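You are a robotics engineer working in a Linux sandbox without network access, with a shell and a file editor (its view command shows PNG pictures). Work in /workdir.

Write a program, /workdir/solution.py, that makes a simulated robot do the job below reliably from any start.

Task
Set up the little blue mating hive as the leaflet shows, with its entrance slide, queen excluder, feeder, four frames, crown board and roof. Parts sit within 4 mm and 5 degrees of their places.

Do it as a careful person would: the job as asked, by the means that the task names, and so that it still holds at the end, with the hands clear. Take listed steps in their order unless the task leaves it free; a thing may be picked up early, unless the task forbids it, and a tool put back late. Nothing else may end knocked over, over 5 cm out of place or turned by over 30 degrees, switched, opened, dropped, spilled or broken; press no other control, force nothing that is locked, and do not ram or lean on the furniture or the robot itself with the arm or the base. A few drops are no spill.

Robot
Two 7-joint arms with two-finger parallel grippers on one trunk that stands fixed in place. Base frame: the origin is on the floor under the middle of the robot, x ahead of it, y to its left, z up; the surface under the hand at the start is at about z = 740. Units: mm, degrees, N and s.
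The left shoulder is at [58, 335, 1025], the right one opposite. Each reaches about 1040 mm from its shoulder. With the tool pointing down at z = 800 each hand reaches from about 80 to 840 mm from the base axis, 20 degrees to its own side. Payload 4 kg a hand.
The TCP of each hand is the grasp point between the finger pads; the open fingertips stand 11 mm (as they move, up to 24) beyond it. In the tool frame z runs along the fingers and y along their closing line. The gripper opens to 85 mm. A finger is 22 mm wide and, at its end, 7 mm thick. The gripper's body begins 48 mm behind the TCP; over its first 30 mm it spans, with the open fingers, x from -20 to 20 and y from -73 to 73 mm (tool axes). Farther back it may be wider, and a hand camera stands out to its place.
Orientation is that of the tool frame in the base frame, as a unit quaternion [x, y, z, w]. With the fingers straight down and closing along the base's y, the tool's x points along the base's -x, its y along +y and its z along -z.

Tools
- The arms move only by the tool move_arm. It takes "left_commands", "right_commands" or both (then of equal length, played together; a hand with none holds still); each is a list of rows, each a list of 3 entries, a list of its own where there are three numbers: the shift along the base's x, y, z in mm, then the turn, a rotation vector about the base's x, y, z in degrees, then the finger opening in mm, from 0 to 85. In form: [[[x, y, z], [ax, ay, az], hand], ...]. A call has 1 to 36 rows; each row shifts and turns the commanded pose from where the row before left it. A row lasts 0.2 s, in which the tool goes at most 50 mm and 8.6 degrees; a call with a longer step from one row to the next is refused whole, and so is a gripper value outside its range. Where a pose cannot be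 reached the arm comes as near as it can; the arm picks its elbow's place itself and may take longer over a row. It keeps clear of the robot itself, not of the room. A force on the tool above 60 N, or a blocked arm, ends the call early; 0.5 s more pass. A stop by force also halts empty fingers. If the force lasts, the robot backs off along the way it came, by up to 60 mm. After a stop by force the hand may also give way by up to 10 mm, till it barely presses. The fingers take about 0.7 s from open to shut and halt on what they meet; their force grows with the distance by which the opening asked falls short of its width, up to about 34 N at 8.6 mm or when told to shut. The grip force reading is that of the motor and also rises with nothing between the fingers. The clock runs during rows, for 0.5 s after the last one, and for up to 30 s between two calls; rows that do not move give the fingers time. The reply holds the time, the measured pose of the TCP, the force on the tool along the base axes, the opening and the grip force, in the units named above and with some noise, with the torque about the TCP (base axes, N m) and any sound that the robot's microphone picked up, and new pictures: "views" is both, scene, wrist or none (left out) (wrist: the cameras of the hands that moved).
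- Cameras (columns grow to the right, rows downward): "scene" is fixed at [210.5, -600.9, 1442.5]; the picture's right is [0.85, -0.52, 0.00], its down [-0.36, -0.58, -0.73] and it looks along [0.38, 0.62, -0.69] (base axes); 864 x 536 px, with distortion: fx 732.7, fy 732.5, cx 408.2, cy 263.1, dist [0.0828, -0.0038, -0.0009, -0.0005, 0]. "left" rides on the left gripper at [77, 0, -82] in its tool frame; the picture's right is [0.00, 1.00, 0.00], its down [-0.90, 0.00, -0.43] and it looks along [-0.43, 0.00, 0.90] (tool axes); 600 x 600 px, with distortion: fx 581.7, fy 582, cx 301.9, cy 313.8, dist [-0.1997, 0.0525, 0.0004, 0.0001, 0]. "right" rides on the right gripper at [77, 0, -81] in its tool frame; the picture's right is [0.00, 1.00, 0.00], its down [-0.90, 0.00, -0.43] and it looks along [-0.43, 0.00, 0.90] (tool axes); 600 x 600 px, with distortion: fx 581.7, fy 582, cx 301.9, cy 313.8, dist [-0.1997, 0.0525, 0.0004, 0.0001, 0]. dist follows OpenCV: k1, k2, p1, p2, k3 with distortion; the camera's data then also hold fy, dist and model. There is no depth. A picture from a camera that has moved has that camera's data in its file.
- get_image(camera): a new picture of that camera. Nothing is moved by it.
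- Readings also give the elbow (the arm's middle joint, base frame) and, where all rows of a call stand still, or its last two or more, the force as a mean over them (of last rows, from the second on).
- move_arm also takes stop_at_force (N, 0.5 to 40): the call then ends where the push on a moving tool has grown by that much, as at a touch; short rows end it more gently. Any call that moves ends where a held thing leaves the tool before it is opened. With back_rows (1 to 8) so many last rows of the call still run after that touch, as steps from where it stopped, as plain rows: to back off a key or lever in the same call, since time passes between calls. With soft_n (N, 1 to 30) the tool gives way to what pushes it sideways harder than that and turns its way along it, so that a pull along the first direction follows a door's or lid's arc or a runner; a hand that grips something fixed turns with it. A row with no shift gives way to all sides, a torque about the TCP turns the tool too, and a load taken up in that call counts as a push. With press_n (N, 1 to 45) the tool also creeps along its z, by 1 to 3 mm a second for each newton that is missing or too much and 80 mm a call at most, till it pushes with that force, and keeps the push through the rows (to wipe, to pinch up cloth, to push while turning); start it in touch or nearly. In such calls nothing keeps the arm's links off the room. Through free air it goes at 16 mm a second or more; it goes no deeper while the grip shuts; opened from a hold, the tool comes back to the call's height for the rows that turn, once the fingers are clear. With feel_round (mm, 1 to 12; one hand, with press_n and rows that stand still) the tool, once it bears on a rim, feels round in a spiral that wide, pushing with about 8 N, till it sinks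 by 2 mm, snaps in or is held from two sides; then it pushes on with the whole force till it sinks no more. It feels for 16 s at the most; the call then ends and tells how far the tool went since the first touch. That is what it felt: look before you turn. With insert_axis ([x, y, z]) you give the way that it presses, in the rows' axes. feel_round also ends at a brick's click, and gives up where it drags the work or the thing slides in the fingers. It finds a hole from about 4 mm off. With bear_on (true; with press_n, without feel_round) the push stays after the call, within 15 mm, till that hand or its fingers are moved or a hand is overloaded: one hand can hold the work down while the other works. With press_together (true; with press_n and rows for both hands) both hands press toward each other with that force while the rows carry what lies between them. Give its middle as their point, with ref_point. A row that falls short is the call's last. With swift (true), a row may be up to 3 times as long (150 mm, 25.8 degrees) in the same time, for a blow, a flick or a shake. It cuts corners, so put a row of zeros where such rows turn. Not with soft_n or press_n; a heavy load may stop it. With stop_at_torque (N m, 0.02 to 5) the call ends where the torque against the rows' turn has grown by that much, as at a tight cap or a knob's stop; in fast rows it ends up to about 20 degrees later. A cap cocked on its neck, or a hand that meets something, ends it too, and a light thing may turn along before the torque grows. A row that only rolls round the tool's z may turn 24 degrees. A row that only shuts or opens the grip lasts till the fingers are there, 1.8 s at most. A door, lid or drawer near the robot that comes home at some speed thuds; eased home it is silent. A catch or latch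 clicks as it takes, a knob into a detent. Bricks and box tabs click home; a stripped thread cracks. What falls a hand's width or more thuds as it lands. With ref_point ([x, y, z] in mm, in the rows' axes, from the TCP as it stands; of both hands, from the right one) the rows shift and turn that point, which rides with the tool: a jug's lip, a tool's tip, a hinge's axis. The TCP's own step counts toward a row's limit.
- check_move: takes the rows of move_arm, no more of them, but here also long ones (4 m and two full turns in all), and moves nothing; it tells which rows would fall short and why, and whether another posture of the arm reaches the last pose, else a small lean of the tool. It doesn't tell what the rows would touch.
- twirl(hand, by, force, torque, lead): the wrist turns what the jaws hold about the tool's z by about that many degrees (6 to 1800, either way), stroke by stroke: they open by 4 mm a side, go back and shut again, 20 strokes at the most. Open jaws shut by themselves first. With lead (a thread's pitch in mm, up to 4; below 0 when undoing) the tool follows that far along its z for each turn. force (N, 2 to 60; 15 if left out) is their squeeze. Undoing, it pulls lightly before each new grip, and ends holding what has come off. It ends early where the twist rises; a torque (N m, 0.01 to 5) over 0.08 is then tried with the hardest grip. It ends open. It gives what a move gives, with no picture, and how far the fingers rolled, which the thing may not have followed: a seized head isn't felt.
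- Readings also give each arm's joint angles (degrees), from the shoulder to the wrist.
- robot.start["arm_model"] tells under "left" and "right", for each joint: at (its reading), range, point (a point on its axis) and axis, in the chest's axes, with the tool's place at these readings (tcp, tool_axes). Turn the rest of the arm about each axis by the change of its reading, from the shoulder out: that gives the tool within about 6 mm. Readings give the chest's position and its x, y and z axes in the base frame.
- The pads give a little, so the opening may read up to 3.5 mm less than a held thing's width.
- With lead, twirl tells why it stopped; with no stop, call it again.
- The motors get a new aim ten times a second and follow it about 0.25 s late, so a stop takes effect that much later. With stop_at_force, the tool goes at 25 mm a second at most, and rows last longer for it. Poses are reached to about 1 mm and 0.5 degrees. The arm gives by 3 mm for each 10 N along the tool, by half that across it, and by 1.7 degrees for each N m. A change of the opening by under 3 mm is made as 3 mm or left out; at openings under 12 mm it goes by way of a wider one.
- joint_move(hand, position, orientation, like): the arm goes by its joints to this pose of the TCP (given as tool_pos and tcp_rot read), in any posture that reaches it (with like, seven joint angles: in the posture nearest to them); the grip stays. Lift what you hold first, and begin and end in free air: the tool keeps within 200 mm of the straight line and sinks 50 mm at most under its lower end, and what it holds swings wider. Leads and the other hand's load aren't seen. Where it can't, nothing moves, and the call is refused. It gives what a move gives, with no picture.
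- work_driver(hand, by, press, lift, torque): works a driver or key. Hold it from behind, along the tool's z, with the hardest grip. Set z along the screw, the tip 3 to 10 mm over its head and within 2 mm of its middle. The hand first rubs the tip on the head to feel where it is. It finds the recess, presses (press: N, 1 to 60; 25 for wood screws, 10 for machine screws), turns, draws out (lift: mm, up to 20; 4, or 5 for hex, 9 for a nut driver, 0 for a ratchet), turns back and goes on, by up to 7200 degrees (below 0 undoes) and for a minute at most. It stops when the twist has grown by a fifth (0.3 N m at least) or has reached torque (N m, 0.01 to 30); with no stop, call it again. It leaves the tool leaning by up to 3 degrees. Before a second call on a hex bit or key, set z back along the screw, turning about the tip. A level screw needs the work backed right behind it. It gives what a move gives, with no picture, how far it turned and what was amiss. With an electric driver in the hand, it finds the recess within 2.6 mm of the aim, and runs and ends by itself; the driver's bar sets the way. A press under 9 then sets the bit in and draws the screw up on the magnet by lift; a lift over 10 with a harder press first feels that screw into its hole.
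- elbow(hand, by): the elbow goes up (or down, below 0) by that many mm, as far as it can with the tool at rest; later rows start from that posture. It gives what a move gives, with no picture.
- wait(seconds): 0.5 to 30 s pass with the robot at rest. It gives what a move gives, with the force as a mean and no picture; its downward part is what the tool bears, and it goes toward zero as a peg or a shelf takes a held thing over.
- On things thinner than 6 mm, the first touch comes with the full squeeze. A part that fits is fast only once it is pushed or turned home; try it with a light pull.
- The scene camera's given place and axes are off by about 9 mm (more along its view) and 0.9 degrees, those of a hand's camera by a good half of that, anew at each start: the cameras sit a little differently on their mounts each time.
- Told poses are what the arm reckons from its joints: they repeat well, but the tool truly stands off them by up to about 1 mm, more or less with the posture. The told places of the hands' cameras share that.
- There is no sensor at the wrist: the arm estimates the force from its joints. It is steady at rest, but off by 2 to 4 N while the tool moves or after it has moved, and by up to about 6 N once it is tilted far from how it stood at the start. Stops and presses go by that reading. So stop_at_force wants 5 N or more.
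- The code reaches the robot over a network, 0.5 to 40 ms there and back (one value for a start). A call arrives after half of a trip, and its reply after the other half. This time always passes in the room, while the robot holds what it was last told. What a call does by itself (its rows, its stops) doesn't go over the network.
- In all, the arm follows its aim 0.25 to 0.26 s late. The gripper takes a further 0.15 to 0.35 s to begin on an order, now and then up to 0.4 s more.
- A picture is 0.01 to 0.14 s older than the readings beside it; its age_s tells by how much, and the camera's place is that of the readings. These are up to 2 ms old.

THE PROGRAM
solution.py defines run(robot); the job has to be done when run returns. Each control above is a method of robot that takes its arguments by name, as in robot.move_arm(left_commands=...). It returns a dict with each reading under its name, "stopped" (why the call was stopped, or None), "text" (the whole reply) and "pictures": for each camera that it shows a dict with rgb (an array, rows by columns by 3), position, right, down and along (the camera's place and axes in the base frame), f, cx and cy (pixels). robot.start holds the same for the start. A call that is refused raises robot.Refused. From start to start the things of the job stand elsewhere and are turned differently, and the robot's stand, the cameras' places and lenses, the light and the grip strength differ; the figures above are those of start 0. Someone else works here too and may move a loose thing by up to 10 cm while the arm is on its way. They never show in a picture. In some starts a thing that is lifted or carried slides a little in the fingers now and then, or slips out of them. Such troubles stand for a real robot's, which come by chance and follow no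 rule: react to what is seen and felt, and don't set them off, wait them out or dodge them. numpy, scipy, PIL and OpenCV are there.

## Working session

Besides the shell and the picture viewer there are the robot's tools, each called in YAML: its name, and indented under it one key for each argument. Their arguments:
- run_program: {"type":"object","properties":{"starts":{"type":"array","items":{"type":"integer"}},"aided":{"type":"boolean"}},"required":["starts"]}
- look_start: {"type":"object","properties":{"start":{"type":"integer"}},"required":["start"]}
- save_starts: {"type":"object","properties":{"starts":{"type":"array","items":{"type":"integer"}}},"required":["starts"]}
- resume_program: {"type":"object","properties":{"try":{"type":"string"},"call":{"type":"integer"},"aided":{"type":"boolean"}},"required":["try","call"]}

Start 0 reads:
time: 0.0
left_tool_pos: [498.5, 216.2, 1027.9]
left_tcp_rot: [0.0, 1.0, 0.0, 0.0]
left_force: [0.0, 0.0, 0.0]
left_moment: [0.0, 0.0, 0.0]
left_opening: 85.2
left_finger_force: 0.0
left_joint angles: [-18.7, 29.9, -53.9, 82.8, 24.2, 79.5, 144.0]
left_elbow: [252.1, 403.1, 1392.1]
right_tool_pos: [421.0, -186.5, 1070.7]
right_tcp_rot: [0.001, 1.0, 0.001, 0.0]
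right_force: [0.0, 0.0, 0.0]
right_moment: [0.0, 0.0, 0.0]
right_opening: 85.2
right_finger_force: 0.1
right_joint angles: [-10.0, 14.8, -40.9, 88.7, 9.7, 80.1, 148.3]
right_elbow: [160.1, -355.0, 1433.0]
chest position: [0.1, -0.0, 1025.0]
chest axes: [[1.0, -0.0002, 0.0], [0.0002, 1.0, 0.0], [0.0, 0.0, 1.0]]
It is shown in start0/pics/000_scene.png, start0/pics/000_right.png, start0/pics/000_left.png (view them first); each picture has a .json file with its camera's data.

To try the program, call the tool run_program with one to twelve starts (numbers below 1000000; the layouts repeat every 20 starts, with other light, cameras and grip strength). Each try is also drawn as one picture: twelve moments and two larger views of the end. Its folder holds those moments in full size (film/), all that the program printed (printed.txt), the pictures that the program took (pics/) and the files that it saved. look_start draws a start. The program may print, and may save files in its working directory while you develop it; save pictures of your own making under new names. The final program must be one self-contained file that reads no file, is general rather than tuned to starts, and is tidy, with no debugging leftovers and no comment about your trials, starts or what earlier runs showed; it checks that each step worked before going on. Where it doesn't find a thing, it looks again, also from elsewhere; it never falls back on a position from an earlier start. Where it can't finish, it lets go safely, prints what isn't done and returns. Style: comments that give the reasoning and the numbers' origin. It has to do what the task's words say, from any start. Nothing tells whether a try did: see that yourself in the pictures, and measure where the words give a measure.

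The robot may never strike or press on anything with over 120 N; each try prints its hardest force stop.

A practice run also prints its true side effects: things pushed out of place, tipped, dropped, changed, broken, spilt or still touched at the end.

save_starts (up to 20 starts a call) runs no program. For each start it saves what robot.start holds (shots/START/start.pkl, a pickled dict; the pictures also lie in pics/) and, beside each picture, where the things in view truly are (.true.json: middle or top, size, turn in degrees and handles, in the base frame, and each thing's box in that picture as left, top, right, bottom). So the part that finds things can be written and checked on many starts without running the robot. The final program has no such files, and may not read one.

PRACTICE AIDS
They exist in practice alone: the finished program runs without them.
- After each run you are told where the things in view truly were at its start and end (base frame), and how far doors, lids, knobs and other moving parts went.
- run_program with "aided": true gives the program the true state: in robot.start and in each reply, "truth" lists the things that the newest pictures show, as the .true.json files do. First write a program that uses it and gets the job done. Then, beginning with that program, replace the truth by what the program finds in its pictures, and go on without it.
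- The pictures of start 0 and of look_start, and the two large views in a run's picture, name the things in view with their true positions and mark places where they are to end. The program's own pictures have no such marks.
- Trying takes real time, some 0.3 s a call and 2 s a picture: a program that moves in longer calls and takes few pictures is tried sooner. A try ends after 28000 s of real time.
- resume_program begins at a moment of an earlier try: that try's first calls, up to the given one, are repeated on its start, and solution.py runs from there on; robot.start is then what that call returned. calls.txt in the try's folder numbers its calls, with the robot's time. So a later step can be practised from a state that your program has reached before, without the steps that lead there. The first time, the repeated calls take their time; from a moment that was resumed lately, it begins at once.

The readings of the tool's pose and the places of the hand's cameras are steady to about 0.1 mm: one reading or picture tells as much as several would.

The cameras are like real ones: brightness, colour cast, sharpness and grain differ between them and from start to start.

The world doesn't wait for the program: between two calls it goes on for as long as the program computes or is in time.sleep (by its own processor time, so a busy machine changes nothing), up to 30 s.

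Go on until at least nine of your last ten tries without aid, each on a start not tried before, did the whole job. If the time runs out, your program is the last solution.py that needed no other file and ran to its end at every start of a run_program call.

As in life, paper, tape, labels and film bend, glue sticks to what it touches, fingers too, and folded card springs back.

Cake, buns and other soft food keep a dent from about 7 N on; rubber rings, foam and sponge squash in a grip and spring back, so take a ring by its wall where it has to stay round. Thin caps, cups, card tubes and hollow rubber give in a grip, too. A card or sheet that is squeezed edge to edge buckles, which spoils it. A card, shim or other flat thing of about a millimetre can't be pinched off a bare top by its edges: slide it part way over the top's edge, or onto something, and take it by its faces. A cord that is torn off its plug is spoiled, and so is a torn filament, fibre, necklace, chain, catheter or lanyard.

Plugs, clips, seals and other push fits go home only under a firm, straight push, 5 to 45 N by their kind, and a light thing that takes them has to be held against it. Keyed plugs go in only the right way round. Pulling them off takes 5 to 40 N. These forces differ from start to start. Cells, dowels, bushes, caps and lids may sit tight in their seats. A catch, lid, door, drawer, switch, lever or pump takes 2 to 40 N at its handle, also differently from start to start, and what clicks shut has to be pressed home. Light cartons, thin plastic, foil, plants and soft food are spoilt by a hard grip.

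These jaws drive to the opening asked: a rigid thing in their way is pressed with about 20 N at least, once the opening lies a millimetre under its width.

```bash
cd /workdir; ls -laR . | head -50; cat start0/pics/*.json; nproc; python3 -c "import cv2, scipy, numpy; print(cv2.__version__, scipy.__version__, numpy.__version__)"
```

```text
.:
total 16
drwxr-xr-x  4 agent agent 4096 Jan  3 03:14 .
drwxr-xr-x 22 root  root  4096 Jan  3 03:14 ..
drwxr-xr-x  2 agent agent 4096 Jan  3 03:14 pics
drwxr-xr-x  3 agent agent 4096 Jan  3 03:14 start0

./pics:
total 8
drwxr-xr-x 2 agent agent 4096 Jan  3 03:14 .
drwxr-xr-x 4 agent agent 4096 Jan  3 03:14 ..

./start0:
total 12
drwxr-xr-x 3 agent agent 4096 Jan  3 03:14 .
drwxr-xr-x 4 agent agent 4096 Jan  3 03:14 ..
drwxr-xr-x 2 agent agent 4096 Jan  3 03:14 pics

./start0/pics:
total 1652
drwxr-xr-x 2 agent agent   4096 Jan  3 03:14 .
drwxr-xr-x 3 agent agent   4096 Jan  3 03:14 ..
-rw-r--r-- 1 agent agent    268 Jan  1  1970 000_left.json
-rw-r--r-- 1 agent agent 433740 Jan  1  1970 000_left.png
-rw-r--r-- 1 agent agent    272 Jan  1  1970 000_right.json
-rw-r--r-- 1 agent agent 514178 Jan  1  1970 000_right.png
-rw-r--r-- 1 agent agent    275 Jan  1  1970 000_scene.json
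-rw-r--r-- 1 agent agent 717789 Jan  1  1970 000_scene.png
{"position": [421.6, 215.8, 1109.8], "right": [0.0006, 1.0, 0.0012], "down": [0.903, -0.001, 0.4298], "along": [0.4298, 0.0008, -0.903], "f": 581.7, "cx": 301.9, "cy": 313.8, "fy": 582.0, "dist": [-0.1997, 0.0525, 0.0004, 0.0001, 0], "model": "radial", "age_s": 0.024}{"position": [343.9, -186.1, 1152.3], "right": [0.0014, 1.0, 0.0014], "down": [0.9028, -0.0019, 0.4302], "along": [0.4302, 0.0006, -0.9028], "f": 581.7, "cx": 301.9, "cy": 313.8, "fy": 582.0, "dist": [-0.1997, 0.0525, 0.0004, 0.0001, 0], "model": "radial", "age_s": 0.052}{"position": [210.5, -600.9, 1442.5], "right": [0.8528, -0.5222, 0.0], "down": [-0.358, -0.5847, -0.728], "along": [0.3802, 0.6209, -0.6856], "f": 732.7, "cx": 408.2, "cy": 263.1, "fy": 732.5, "dist": [0.0828, -0.0038, -0.0009, -0.0005, 0], "model": "radial", "age_s": 0.049}2
4.12.0 1.16.1 2.3.5
```

View /workdir/start0/pics/000_scene.png

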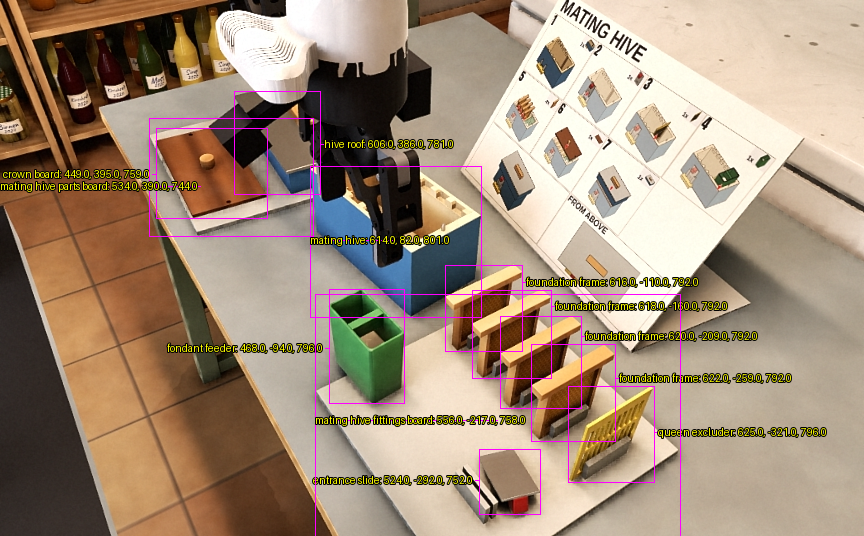

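View /workdir/start0/pics/000_right.png

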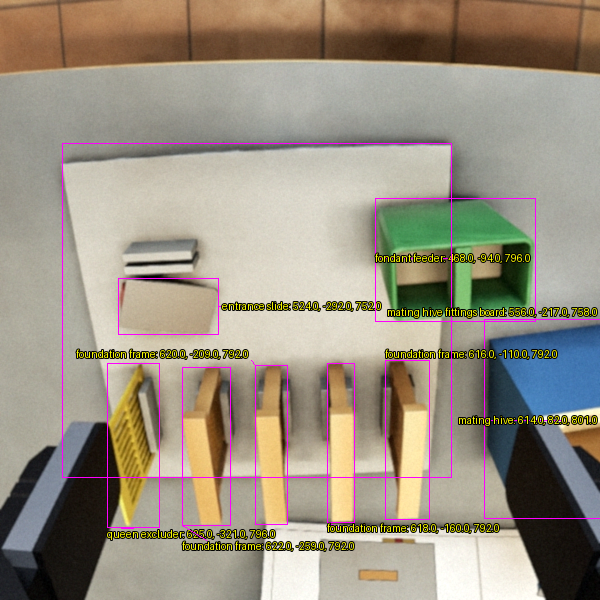

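View /workdir/start0/pics/000_left.png

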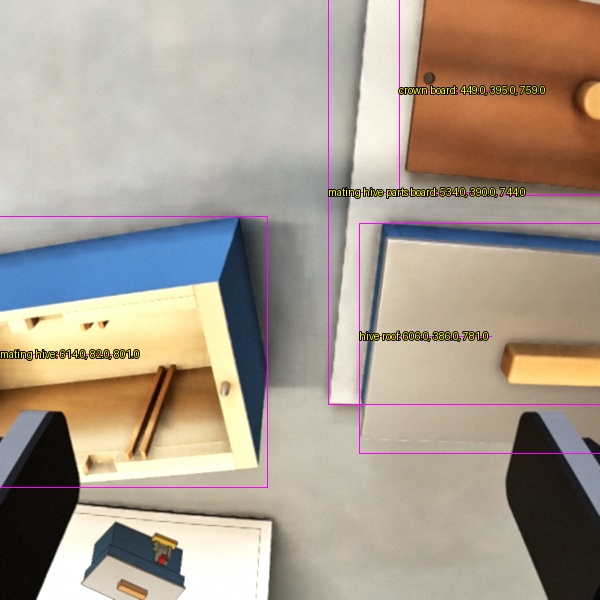

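save_starts:
  starts: [0,1,2,3,4,5,6,7,8,9,10,11,12,13,14,15,16,17,18,19]

```text
shots/0: start.pkl, pics/000_scene.true.json, pics/000_right.true.json, pics/000_left.true.json
shots/1: start.pkl, pics/000_scene.true.json, pics/000_right.true.json, pics/000_left.true.json
shots/2: start.pkl, pics/000_scene.true.json, pics/000_right.true.json, pics/000_left.true.json
shots/3: start.pkl, pics/000_scene.true.json, pics/000_right.true.json, pics/000_left.true.json
shots/4: start.pkl, pics/000_scene.true.json, pics/000_right.true.json, pics/000_left.true.json
shots/5: start.pkl, pics/000_scene.true.json, pics/000_right.true.json, pics/000_left.true.json
shots/6: start.pkl, pics/000_scene.true.json, pics/000_right.true.json, pics/000_left.true.json
shots/7: start.pkl, pics/000_scene.true.json, pics/000_right.true.json, pics/000_left.true.json
shots/8: start.pkl, pics/000_scene.true.json, pics/000_right.true.json, pics/000_left.true.json
shots/9: start.pkl, pics/000_scene.true.json, pics/000_right.true.json, pics/000_left.true.json
shots/10: start.pkl, pics/000_scene.true.json, pics/000_right.true.json, pics/000_left.true.json
shots/11: start.pkl, pics/000_scene.true.json, pics/000_right.true.json, pics/000_left.true.json
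shots/12: start.pkl, pics/000_scene.true.json, pics/000_right.true.json, pics/000_left.true.json
shots/13: start.pkl, pics/000_scene.true.json, pics/000_right.true.json, pics/000_left.true.json
shots/14: start.pkl, pics/000_scene.true.json, pics/000_right.true.json, pics/000_left.true.json
shots/15: start.pkl, pics/000_scene.true.json, pics/000_right.true.json, pics/000_left.true.json
shots/16: start.pkl, pics/000_scene.true.json, pics/000_right.true.json, pics/000_left.true.json
shots/17: start.pkl, pics/000_scene.true.json, pics/000_right.true.json, pics/000_left.true.json
shots/18: start.pkl, pics/000_scene.true.json, pics/000_right.true.json, pics/000_left.true.json
shots/19: start.pkl, pics/000_scene.true.json, pics/000_right.true.json, pics/000_left.true.json
```

look_start:
  start: 1

```text
time: 0.0
left_tool_pos: [404.2, 219.8, 1109.9]
left_tcp_rot: [0.002, 1.0, 0.001, -0.001]
left_force: [0.0, 0.0, 0.0]
left_moment: [0.0, 0.0, 0.0]
left_opening: 85.2
left_finger_force: 0.0
left_joint angles: [-8.6, 8.5, -30.9, 86.8, 4.5, 86.1, 157.8]
left_elbow: [117.1, 345.1, 1440.8]
right_tool_pos: [432.3, -154.7, 1095.3]
right_tcp_rot: [0.0, 1.0, 0.0, 0.0]
right_force: [0.0, 0.0, 0.0]
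right_moment: [0.0, 0.0, 0.0]
right_opening: 85.2
right_finger_force: 0.0
right_joint angles: [-6.6, 18.6, -45.0, 80.7, 13.1, 86.0, 142.3]
right_elbow: [188.0, -352.1, 1425.1]
chest position: [-0.2, -0.0, 1024.9]
chest axes: [[1.0, -0.0002, 0.0], [0.0002, 1.0, 0.0], [0.0, 0.0, 1.0]]
pictures: runs/002_start1/pics/000_scene.png, runs/002_start1/pics/000_right.png, runs/002_start1/pics/000_left.png
```

```bash
cd /workdir; cat shots/0/pics/000_scene.true.json; echo; python3 -c "
import pickle
s=pickle.load(open('shots/0/start.pkl','rb'))
for k,v in s.items():
    if k=='pictures':
        for c,p in v.items(): print(c,{a:(b if a!='rgb' else b.shape) for a,b in p.items()})
    else: print(k,v)
"
```

```text
{"time_s": 0.0, "things": [{"name": "mating hive", "centre": [614.0, 82.0, 801.0], "size": [216.0, 134.0, 122.0], "yaw": 98.0, "tilt": 0, "foot_top_z": [740.0, 862.0], "box": [310, 166, 481, 317]}, {"name": "entrance slide", "centre": [524.0, -292.0, 752.0], "size": [40.0, 22.0, 70.0], "yaw": -16.0, "tilt": 70, "foot_top_z": [729.0, 774.0], "box": [479, 449, 540, 514]}, {"name": "queen excluder", "centre": [625.0, -321.0, 796.0], "size": [3.0, 86.0, 97.0], "yaw": -88.0, "tilt": 1, "foot_top_z": [748.0, 845.0], "box": [568, 386, 654, 482]}, {"name": "fondant feeder", "centre": [468.0, -94.0, 796.0], "size": [47.0, 85.0, 96.0], "yaw": -174.0, "tilt": 0, "foot_top_z": [748.0, 844.0], "box": [329, 289, 404, 403]}, {"name": "foundation frame", "centre": [616.0, -110.0, 792.0], "size": [16.0, 100.0, 89.0], "yaw": -88.0, "tilt": 0, "foot_top_z": [748.0, 837.0], "box": [445, 265, 522, 351]}, {"name": "foundation frame", "centre": [618.0, -160.0, 792.0], "size": [16.0, 100.0, 89.0], "yaw": -88.0, "tilt": 0, "foot_top_z": [748.0, 837.0], "box": [472, 290, 551, 378]}, {"name": "foundation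 frame", "centre": [620.0, -209.0, 792.0], "size": [16.0, 100.0, 89.0], "yaw": -88.0, "tilt": 0, "foot_top_z": [748.0, 837.0], "box": [500, 316, 581, 408]}, {"name": "foundation frame", "centre": [622.0, -259.0, 792.0], "size": [16.0, 100.0, 89.0], "yaw": -88.0, "tilt": 0, "foot_top_z": [748.0, 837.0], "box": [531, 344, 615, 441]}, {"name": "crown board", "centre": [449.0, 395.0, 759.0], "size": [216.0, 112.0, 23.0], "yaw": -93.0, "tilt": 0, "foot_top_z": [748.0, 771.0], "box": [156, 128, 267, 218]}, {"name": "hive roof", "centre": [606.0, 386.0, 781.0], "size": [244.0, 140.0, 66.0], "yaw": -93.0, "tilt": 0, "foot_top_z": [748.0, 814.0], "box": [234, 91, 320, 194]}, {"name": "mating hive parts board", "centre": [534.0, 390.0, 744.0], "size": [280.0, 290.0, 8.0], "yaw": -93.0, "tilt": 0, "foot_top_z": [740.0, 748.0], "box": [149, 118, 313, 236]}, {"name": "mating hive fittings board", "centre": [556.0, -217.0, 758.0], "size": [280.0, 290.0, 36.0], "yaw": -88.0, "tilt": 0, "foot_top_z": [740.0, 776.0], "box": [315, 294, 680, 546]}]}
stopped None
text time: 0.0
left_tool_pos: [498.5, 216.2, 1027.9]
left_tcp_rot: [0.0, 1.0, 0.0, 0.0]
left_force: [0.0, 0.0, 0.0]
left_moment: [0.0, 0.0, 0.0]
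left_opening: 85.2
left_finger_force: 0.0
left_joint angles: [-18.7, 29.9, -53.9, 82.8, 24.2, 79.5, 144.0]
left_elbow: [252.1, 403.1, 1392.1]
right_tool_pos: [421.0, -186.5, 1070.7]
right_tcp_rot: [0.001, 1.0, 0.001, 0.0]
right_force: [0.0, 0.0, 0.0]
right_moment: [0.0, 0.0, 0.0]
right_opening: 85.2
right_finger_force: 0.1
right_joint angles: [-10.0, 14.8, -40.9, 88.7, 9.7, 80.1, 148.3]
right_elbow: [160.1, -355.0, 1433.0]
chest position: [0.1, -0.0, 1025.0]
chest axes: [[1.0, -0.0002, 0.0], [0.0002, 1.0, 0.0], [0.0, 0.0, 1.0]]
time 0.0
left_tool_pos [498.5, 216.2, 1027.9]
left_tcp_rot [0.0, 1.0, 0.0, 0.0]
left_force [0.0, 0.0, 0.0]
left_moment [0.0, 0.0, 0.0]
left_opening 85.2
left_finger_force 0.0
left_joint angles [-18.7, 29.9, -53.9, 82.8, 24.2, 79.5, 144.0]
left_elbow [252.1, 403.1, 1392.1]
right_tool_pos [421.0, -186.5, 1070.7]
right_tcp_rot [0.001, 1.0, 0.001, 0.0]
right_force [0.0, 0.0, 0.0]
right_moment [0.0, 0.0, 0.0]
right_opening 85.2
right_finger_force 0.1
right_joint angles [-10.0, 14.8, -40.9, 88.7, 9.7, 80.1, 148.3]
right_elbow [160.1, -355.0, 1433.0]
chest position [0.1, -0.0, 1025.0]
chest axes [[1.0, -0.0002, 0.0], [0.0002, 1.0, 0.0], [0.0, 0.0, 1.0]]
scene {'position': array([ 210.5, -600.9, 1442.5]), 'right': array([ 0.8528, -0.5222,  0.    ]), 'down': array([-0.358 , -0.5847, -0.728 ]), 'along': array([ 0.3802,  0.6209, -0.6856]), 'f': 732.7, 'cx': 408.2, 'cy': 263.1, 'fy': 732.5, 'dist': array([ 0.0828, -0.0038, -0.0009, -0.0005,  0.    ]), 'model': 'radial', 'age_s': 0.049, 'rgb': (536, 864, 3)}
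right {'position': array([ 343.9, -186.1, 1152.3]), 'right': array([0.0014, 1.    , 0.0014]), 'down': array([ 0.9028, -0.0019,  0.4302]), 'along': array([ 4.302e-01,  6.000e-04, -9.028e-01]), 'f': 581.7, 'cx': 301.9, 'cy': 313.8, 'fy': 582.0, 'dist': array([-1.997e-01,  5.250e-02,  4.000e-04,  1.000e-04,  0.000e+00]), 'model': 'radial', 'age_s': 0.052, 'rgb': (600, 600, 3)}
left {'position': array([ 421.6,  215.8, 1109.8]), 'right': array([6.0e-04, 1.0e+00, 1.2e-03]), 'down': array([ 0.903 , -0.001 ,  0.4298]), 'along': array([ 4.298e-01,  8.000e-04, -9.030e-01]), 'f': 581.7, 'cx': 301.9, 'cy': 313.8, 'fy': 582.0, 'dist': array([-1.997e-01,  5.250e-02,  4.000e-04,  1.000e-04,  0.000e+00]), 'model': 'radial', 'age_s': 0.024, 'rgb': (600, 600, 3)}
arm_model {'left': {'at': [-18.67, 29.87, -53.92, 82.84, 24.17, 79.47, 144.02], 'range': [[-175.0, 175.0], [-126.0, 126.0], [-175.0, 175.0], [2.0, 145.0], [-175.0, 175.0], [-117.0, 117.0], [-175.0, 175.0]], 'point': [[60.0, 330.0, -128.4], [58.3, 335.1, 0.0], [155.5, 374.7, 182.4], [251.7, 403.2, 367.4], [414.5, 277.8, 331.9], [498.7, 216.5, 312.5], [498.6, 216.4, 145.1]], 'axis': [[0.0, 0.0, -1.0], [-0.3201, 0.9474, 0.0], [0.4718, 0.1594, 0.8672], [0.4754, 0.7823, -0.4025], [0.7956, -0.5776, -0.1829], [0.5875, 0.8092, 0.0001], [0.0, 0.0001, -1.0]], 'slides': [False, False, False, False, False, False, False], 'tcp': [498.6, 216.4, 3.0], 'tool_axes': [[-1.0, 0.0, 0.0], [0.0, 1.0, 0.0001], [0.0, 0.0001, -1.0]]}, 'right': {'at': [-10.02, 14.75, -40.91, 88.71, 9.72, 80.12, 148.34], 'range': [[-175.0, 175.0], [-126.0, 126.0], [-175.0, 175.0], [2.0, 145.0], [-175.0, 175.0], [-117.0, 117.0], [-175.0, 175.0]], 'point': [[60.0, -330.0, -128.4], [59.1, -335.3, 0.0], [110.7, -350.9, 203.4], [160.3, -354.8, 408.0], [332.1, -241.7, 373.5], [420.9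, -186.8, 355.4], [420.9, -186.5, 188.0]], 'axis': [[0.0, 0.0, 1.0], [0.174, 0.9847, 0.0], [-0.2507, 0.0443, -0.967], [-0.4921, 0.8544, 0.1667], [-0.8391, -0.5165, 0.1705], [-0.5242, 0.8516, 0.0004], [-0.0008, -0.0009, 1.0]], 'slides': [False, False, False, False, False, False, False], 'tcp': [421.0, -186.4, 45.9], 'tool_axes': [[-1.0, 0.0009, -0.0008], [0.0009, 1.0, 0.0009], [0.0008, 0.0009, -1.0]]}}
```

View /workdir/runs/002_start1/pics/000_scene.png

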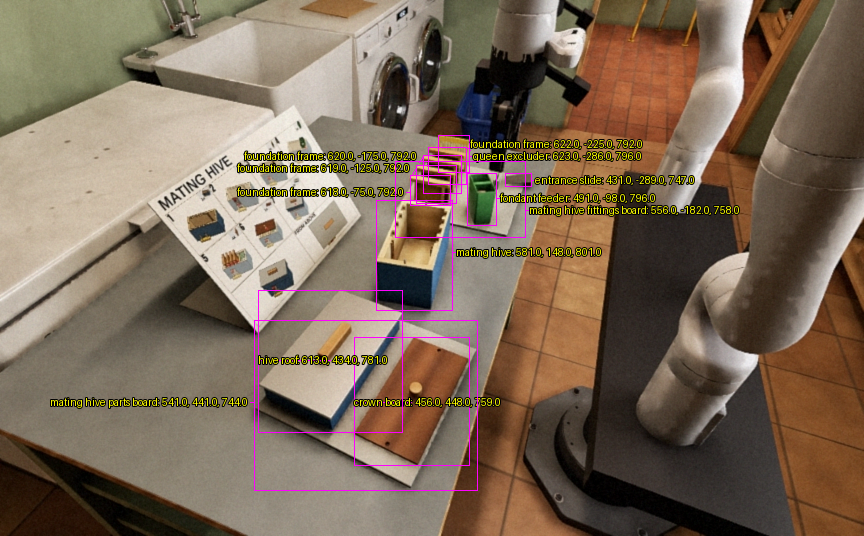

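```bash
cd /workdir; mkdir -p tmp; cat > tmp/surv.py <<'E'
import json,pickle,cv2,numpy as np
for s in range(20):
    th={}
    for c in ['scene','left','right']:
        for t in json.load(open(f'shots/{s}/pics/000_{c}.true.json'))['things']:
            th[(t['name'],tuple(t['centre']))]=t
    st=pickle.load(open(f'shots/{s}/start.pkl','rb'))
    print('==',s,'cam',st['pictures']['scene']['position'],st['left_tool_pos'],st['right_tool_pos'])
    print('  ',' | '.join(f"{t['name'].replace('mating hive ','').replace('foundation ','')[:8]} {[int(x) for x in t['centre']]} y{t['yaw']:.0f}"+(f" t{t['tilt']}" if t['tilt'] else '') for t in th.values()))
print({(t['name'],tuple(t['size'])) for s in range(20) for t in json.load(open(f'shots/{s}/pics/000_scene.true.json'))['things']})
for k in range(0,20,6):
    ims=[pickle.load(open(f'shots/{s}/start.pkl','rb'))['pictures']['scene']['rgb'] for s in range(k,min(k+6,20))]
    while len(ims)<6: ims.append(ims[0]*0)
    im=np.vstack([np.hstack(ims[i:i+2]) for i in range(0,6,2)])
    cv2.imwrite(f'tmp/scenes{k}.png',im[...,::-1])
E
python3 tmp/surv.py
```

```text
== 0 cam [ 210.5 -600.9 1442.5] [498.5, 216.2, 1027.9] [421.0, -186.5, 1070.7]
   mating h [614, 82, 801] y98 | entrance [524, -292, 752] y-16 t70 | queen ex [625, -321, 796] y-88 t1 | fondant  [468, -94, 796] y-174 | frame [616, -110, 792] y-88 | frame [618, -160, 792] y-88 | frame [620, -209, 792] y-88 | frame [622, -259, 792] y-88 | crown bo [449, 395, 759] y-93 | hive roo [606, 386, 781] y-93 | parts bo [534, 390, 744] y-93 | fittings [556, -217, 758] y-88
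== 1 cam [ 307.2  863.8 1453.8] [404.2, 219.8, 1109.9] [432.3, -154.7, 1095.3]
   mating h [581, 148, 801] y98 | entrance [431, -289, 747] y-79 t78 | queen ex [623, -286, 796] y-88 t1 | fondant  [491, -98, 796] y-151 | frame [618, -75, 792] y-88 | frame [619, -125, 792] y-88 | frame [620, -175, 792] y-88 | frame [622, -225, 792] y-88 | crown bo [456, 448, 759] y-95 | hive roo [613, 434, 781] y-95 | fittings [556, -182, 758] y-88 | parts bo [541, 441, 744] y-95
== 2 cam [ 378.  -684.2 1567.8] [444.6, 117.4, 1051.7] [462.9, -284.5, 1091.6]
   mating h [596, -29, 801] y-95 | entrance [402, -334, 761] y-56 t90 | queen ex [551, -422, 796] y-91 t1 | fondant  [418, -254, 796] y-91 | frame [554, -211, 792] y-91 | frame [553, -261, 792] y-91 | frame [553, -311, 792] y-91 | frame [552, -361, 792] y-91 | crown bo [396, 243, 759] y-88 | hive roo [553, 247, 781] y-88 | parts bo [481, 245, 744] y-88 | fittings [488, -315, 758] y-91
== 3 cam [ 417.3 -657.5 1579.3] [516.5, 170.6, 1031.2] [408.7, -210.7, 1115.6]
   mating h [526, 26, 801] y162 | entrance [446, -264, 752] y32 t70 | queen ex [546, -380, 796] y-94 t1 | fondant  [396, -172, 796] y73 | frame [561, -169, 792] y-94 | frame [557, -219, 792] y-94 | frame [554, -269, 792] y-94 | frame [551, -319, 792] y-94 | crown bo [412, 330, 759] y-83 | hive roo [568, 348, 781] y-83 | parts bo [496, 340, 744] y-83 | fittings [489, -269, 758] y-94 | leaflet [835, -33, 873] y-81
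== 4 cam [ 278.1  612.  1526.4] [373.0, 46.8, 1029.9] [470.9, -271.5, 1066.8]
   mating h [617, -17, 801] y172 | entrance [494, -433, 752] y-92 t70 | queen ex [611, -403, 796] y-88 t1 | fondant  [492, -227, 796] y177 | frame [603, -192, 792] y-88 | frame [605, -242, 792] y-88 | frame [607, -291, 792] y-88 | frame [609, -341, 792] y-88 | crown bo [460, 275, 759] y-90 | hive roo [617, 275, 781] y-90 | fittings [542, -299, 758] y-88 | parts bo [545, 275, 744] y-90
== 5 cam [ 282.6 1064.  1571.9] [532.3, 108.4, 1016.8] [477.9, -405.9, 1041.0]
   mating h [456, 0, 801] y-34 | entrance [420, -326, 752] y-46 t70 | queen ex [510, -421, 796] y-90 t1 | fondant  [400, -186, 796] y-34 | frame [510, -210, 792] y-90 | frame [510, -260, 792] y-90 | frame [510, -310, 792] y-90 | frame [510, -360, 792] y-90 | crown bo [359, 285, 759] y-92 | hive roo [516, 280, 781] y-92 | fittings [445, -315, 758] y-90 | leaflet [784, -14, 873] y-99 | parts bo [444, 282, 744] y-92
== 6 cam [ 418.7 -912.1 1252. ] [540.3, 59.1, 1077.3] [468.1, -375.7, 1124.5]
   mating h [567, -38, 801] y-90 | entrance [467, -341, 752] y-70 t70 | queen ex [560, -421, 796] y-90 t1 | fondant  [454, -209, 796] y-90 | frame [560, -210, 792] y-90 | frame [560, -260, 792] y-90 | frame [560, -310, 792] y-90 | frame [560, -360, 792] y-90 | crown bo [398, 254, 759] y-84 | hive roo [555, 269, 781] y-84 | leaflet [808, -8, 873] y-76 | fittings [495, -315, 758] y-90 | parts bo [483, 262, 744] y-84
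== 7 cam [ 270.5 1060.5 1652.8] [446.9, 108.9, 1083.7] [513.6, -359.9, 1026.6]
   mating h [513, 28, 801] y-133 | entrance [441, -312, 761] y-26 t90 | queen ex [609, -364, 796] y-86 t1 | fondant  [497, -219, 796] y13 | frame [597, -155, 792] y-86 | frame [600, -205, 792] y-86 | frame [603, -255, 792] y-86 | frame [606, -305, 792] y-86 | crown bo [465, 346, 759] y-100 | hive roo [619, 319, 781] y-100 | fittings [538, -264, 758] y-86 | parts bo [548, 331, 744] y-100
== 8 cam [  18.1 -973.2 2069.3] [422.2, 181.5, 1080.2] [484.6, -245.6, 1038.9]
   mating h [666, 86, 801] y-17 | entrance [487, -305, 752] y94 t70 | queen ex [637, -303, 796] y-95 t1 | fondant  [537, -133, 796] y53 | frame [654, -93, 792] y-95 | frame [650, -142, 792] y-95 | frame [646, -192, 792] y-95 | frame [642, -242, 792] y-95 | crown bo [498, 373, 759] y-87 | hive roo [655, 381, 781] y-87 | fittings [581, -192, 758] y-95 | parts bo [583, 377, 744] y-87
== 9 cam [ 180.   621.6 1429.3] [538.1, 77.8, 1031.3] [492.1, -423.8, 1022.5]
   mating h [552, -106, 801] y-159 | entrance [513, -395, 752] y67 t70 | queen ex [614, -477, 796] y-89 t1 | fondant  [498, -312, 796] y47 | frame [611, -266, 792] y-89 | frame [611, -316, 792] y-89 | frame [612, -366, 792] y-89 | frame [613, -416, 792] y-89 | crown bo [453, 241, 759] y-96 | hive roo [609, 226, 781] y-96 | fittings [547, -372, 758] y-89 | parts bo [537, 233, 744] y-96 | leaflet [867, -80, 873] y-107
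== 10 cam [ 542.7  679.1 1485.2] [455.0, 66.2, 1102.2] [433.9, -327.8, 1064.4]
   mating h [592, -39, 801] y-96 | entrance [624, -463, 749] y-166 t62 | queen ex [723, -421, 796] y-88 t1 | fondant  [565, -256, 796] y-51 | frame [715, -210, 792] y-88 | frame [717, -260, 792] y-88 | frame [719, -310, 792] y-88 | frame [721, -360, 792] y-88 | crown bo [562, 248, 759] y-84 | hive roo [718, 264, 781] y-84 | fittings [654, -318, 758] y-88 | parts bo [647, 257, 744] y-84
== 11 cam [ 400.6 -930.9 1804.8] [444.7, 116.4, 1094.9] [484.3, -245.5, 1040.9]
   mating h [458, 22, 801] y-136 | entrance [482, -255, 752] y-38 t70 | queen ex [560, -371, 796] y-90 t1 | fondant  [422, -191, 796] y93 | frame [560, -160, 792] y-90 | frame [560, -210, 792] y-90 | frame [560, -260, 792] y-90 | frame [560, -310, 792] y-90 | crown bo [404, 320, 759] y-87 | hive roo [560, 329, 781] y-87 | fittings [495, -265, 758] y-90 | parts bo [488, 325, 744] y-87 | leaflet [827, -67, 873] y-73
== 12 cam [ 203.5  750.3 1448.2] [480.6, 253.7, 1041.9] [506.4, -197.1, 1023.3]
   mating h [654, 94, 801] y74 | entrance [430, -302, 752] y47 t70 | queen ex [595, -310, 796] y-94 t1 | fondant  [484, -73, 796] y122 | frame [609, -99, 792] y-94 | frame [605, -149, 792] y-94 | frame [602, -199, 792] y-94 | frame [599, -249, 792] y-94 | crown bo [455, 380, 759] y-91 | hive roo [612, 376, 781] y-91 | fittings [537, -200, 758] y-94 | parts bo [540, 378, 744] y-91
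== 13 cam [ 177.  -817.2 1750.2] [494.6, 225.0, 1020.9] [412.0, -204.9, 1095.0]
   mating h [543, 48, 801] y-171 | entrance [496, -300, 752] y-48 t70 | queen ex [588, -329, 796] y-94 t1 | fondant  [500, -126, 796] y-165 | frame [603, -118, 792] y-94 | frame [599, -168, 792] y-94 | frame [596, -218, 792] y-94 | frame [592, -268, 792] y-94 | crown bo [463, 366, 759] y-88 | hive roo [682, 334, 779] y-86 t4 | parts bo [548, 370, 744] y-88 | fittings [530, -218, 758] y-94 | leaflet [878, 93, 873] y-92
== 14 cam [ -162.3 -1005.2  2036.4] [451.0, 92.2, 1095.2] [413.6, -201.0, 1098.4]
   mating h [659, 20, 801] y-3 | entrance [547, -323, 752] y49 t70 | queen ex [648, -420, 796] y-92 t1 | fondant  [512, -198, 796] y24 | frame [655, -209, 792] y-92 | frame [653, -259, 792] y-92 | frame [652, -309, 792] y-92 | frame [650, -359, 792] y-92 | crown bo [511, 299, 759] y-97 | hive roo [667, 278, 781] y-97 | fittings [587, -312, 758] y-92 | parts bo [595, 288, 744] y-97
== 15 cam [  22.  1308.  1980.8] [439.8, 133.1, 1124.7] [429.1, -168.1, 1073.0]
   mating h [531, 90, 801] y-103 | entrance [354, -214, 752] y-123 t70 | queen ex [515, -328, 796] y-89 t1 | fondant  [349, -109, 796] y-157 | frame [511, -117, 792] y-89 | frame [512, -167, 792] y-89 | frame [513, -217, 792] y-89 | frame [514, -267, 792] y-89 | crown bo [367, 392, 759] y-90 | hive roo [524, 391, 781] y-90 | fittings [448, -223, 758] y-89
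== 16 cam [  20.7 -344.6 1689.1] [512.2, 181.5, 1042.9] [480.1, -254.6, 1041.3]
   mating h [424, 38, 801] y53 | entrance [415, -384, 750] y169 t63 | queen ex [510, -371, 796] y-90 t1 | fondant  [386, -211, 796] y-19 | frame [510, -160, 792] y-90 | frame [510, -210, 792] y-90 | frame [510, -260, 792] y-90 | frame [510, -310, 792] y-90 | crown bo [346, 311, 759] y73 | hive roo [517, 325, 781] y-90 | fittings [445, -265, 758] y-90 | parts bo [445, 325, 744] y-90 | leaflet [761, 83, 873] y-91
== 17 cam [ 126.5  719.9 1539.3] [435.1, 148.9, 1081.4] [426.1, -173.5, 1072.5]
   mating h [439, 86, 801] y-95 | entrance [350, -275, 769] y-45 t41 | queen ex [480, -324, 796] y-89 t1 | fondant  [352, -101, 796] y-63 | frame [477, -113, 792] y-89 | frame [478, -163, 792] y-89 | frame [478, -213, 792] y-89 | frame [479, -263, 792] y-89 | crown bo [364, 387, 759] y-89 | hive roo [521, 391, 781] y-89 | fittings [413, -219, 758] y-89 | parts bo [449, 389, 744] y-89
== 18 cam [ 137.4  697.3 1375.8] [540.8, 52.9, 1090.2] [511.3, -434.0, 1058.6]
   mating h [461, -39, 801] y-15 | entrance [451, -443, 749] y149 t62 | queen ex [551, -413, 796] y-95 t1 | fondant  [473, -208, 796] y170 | frame [569, -203, 792] y-95 | frame [564, -252, 792] y-95 | frame [560, -302, 792] y-95 | frame [556, -352, 792] y-95 | crown bo [418, 281, 759] y-95 | hive roo [575, 268, 781] y-95 | fittings [495, -302, 758] y-95 | leaflet [820, 76, 873] y-98 | parts bo [503, 274, 744] y-95
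== 19 cam [-142.4 -746.5 2140.3] [485.2, 245.6, 1074.2] [431.9, -157.9, 1098.2]
   mating h [603, 105, 801] y151 | entrance [513, -219, 752] y23 t70 | queen ex [675, -323, 796] y-89 t1 | fondant  [521, -95, 796] y40 | frame [670, -112, 792] y-89 | frame [671, -162, 792] y-89 | frame [672, -212, 792] y-89 | frame [673, -262, 792] y-89 | crown bo [515, 382, 759] y-90 | hive roo [659, 396, 781] y-89 | parts bo [587, 396, 744] y-89 | fittings [607, -219, 758] y-89
{('mating hive leaflet', (420.0, 193.0, 265.0)), ('mating hive fittings board', (280.0, 290.0, 36.0)), ('hive roof', (244.0, 140.0, 66.0)), ('mating hive parts board', (280.0, 290.0, 8.0)), ('foundation frame', (16.0, 100.0, 89.0)), ('fondant feeder', (47.0, 85.0, 96.0)), ('mating hive', (216.0, 134.0, 122.0)), ('queen excluder', (3.0, 86.0, 97.0)), ('entrance slide', (40.0, 22.0, 70.0)), ('crown board', (216.0, 112.0, 23.0))}
```

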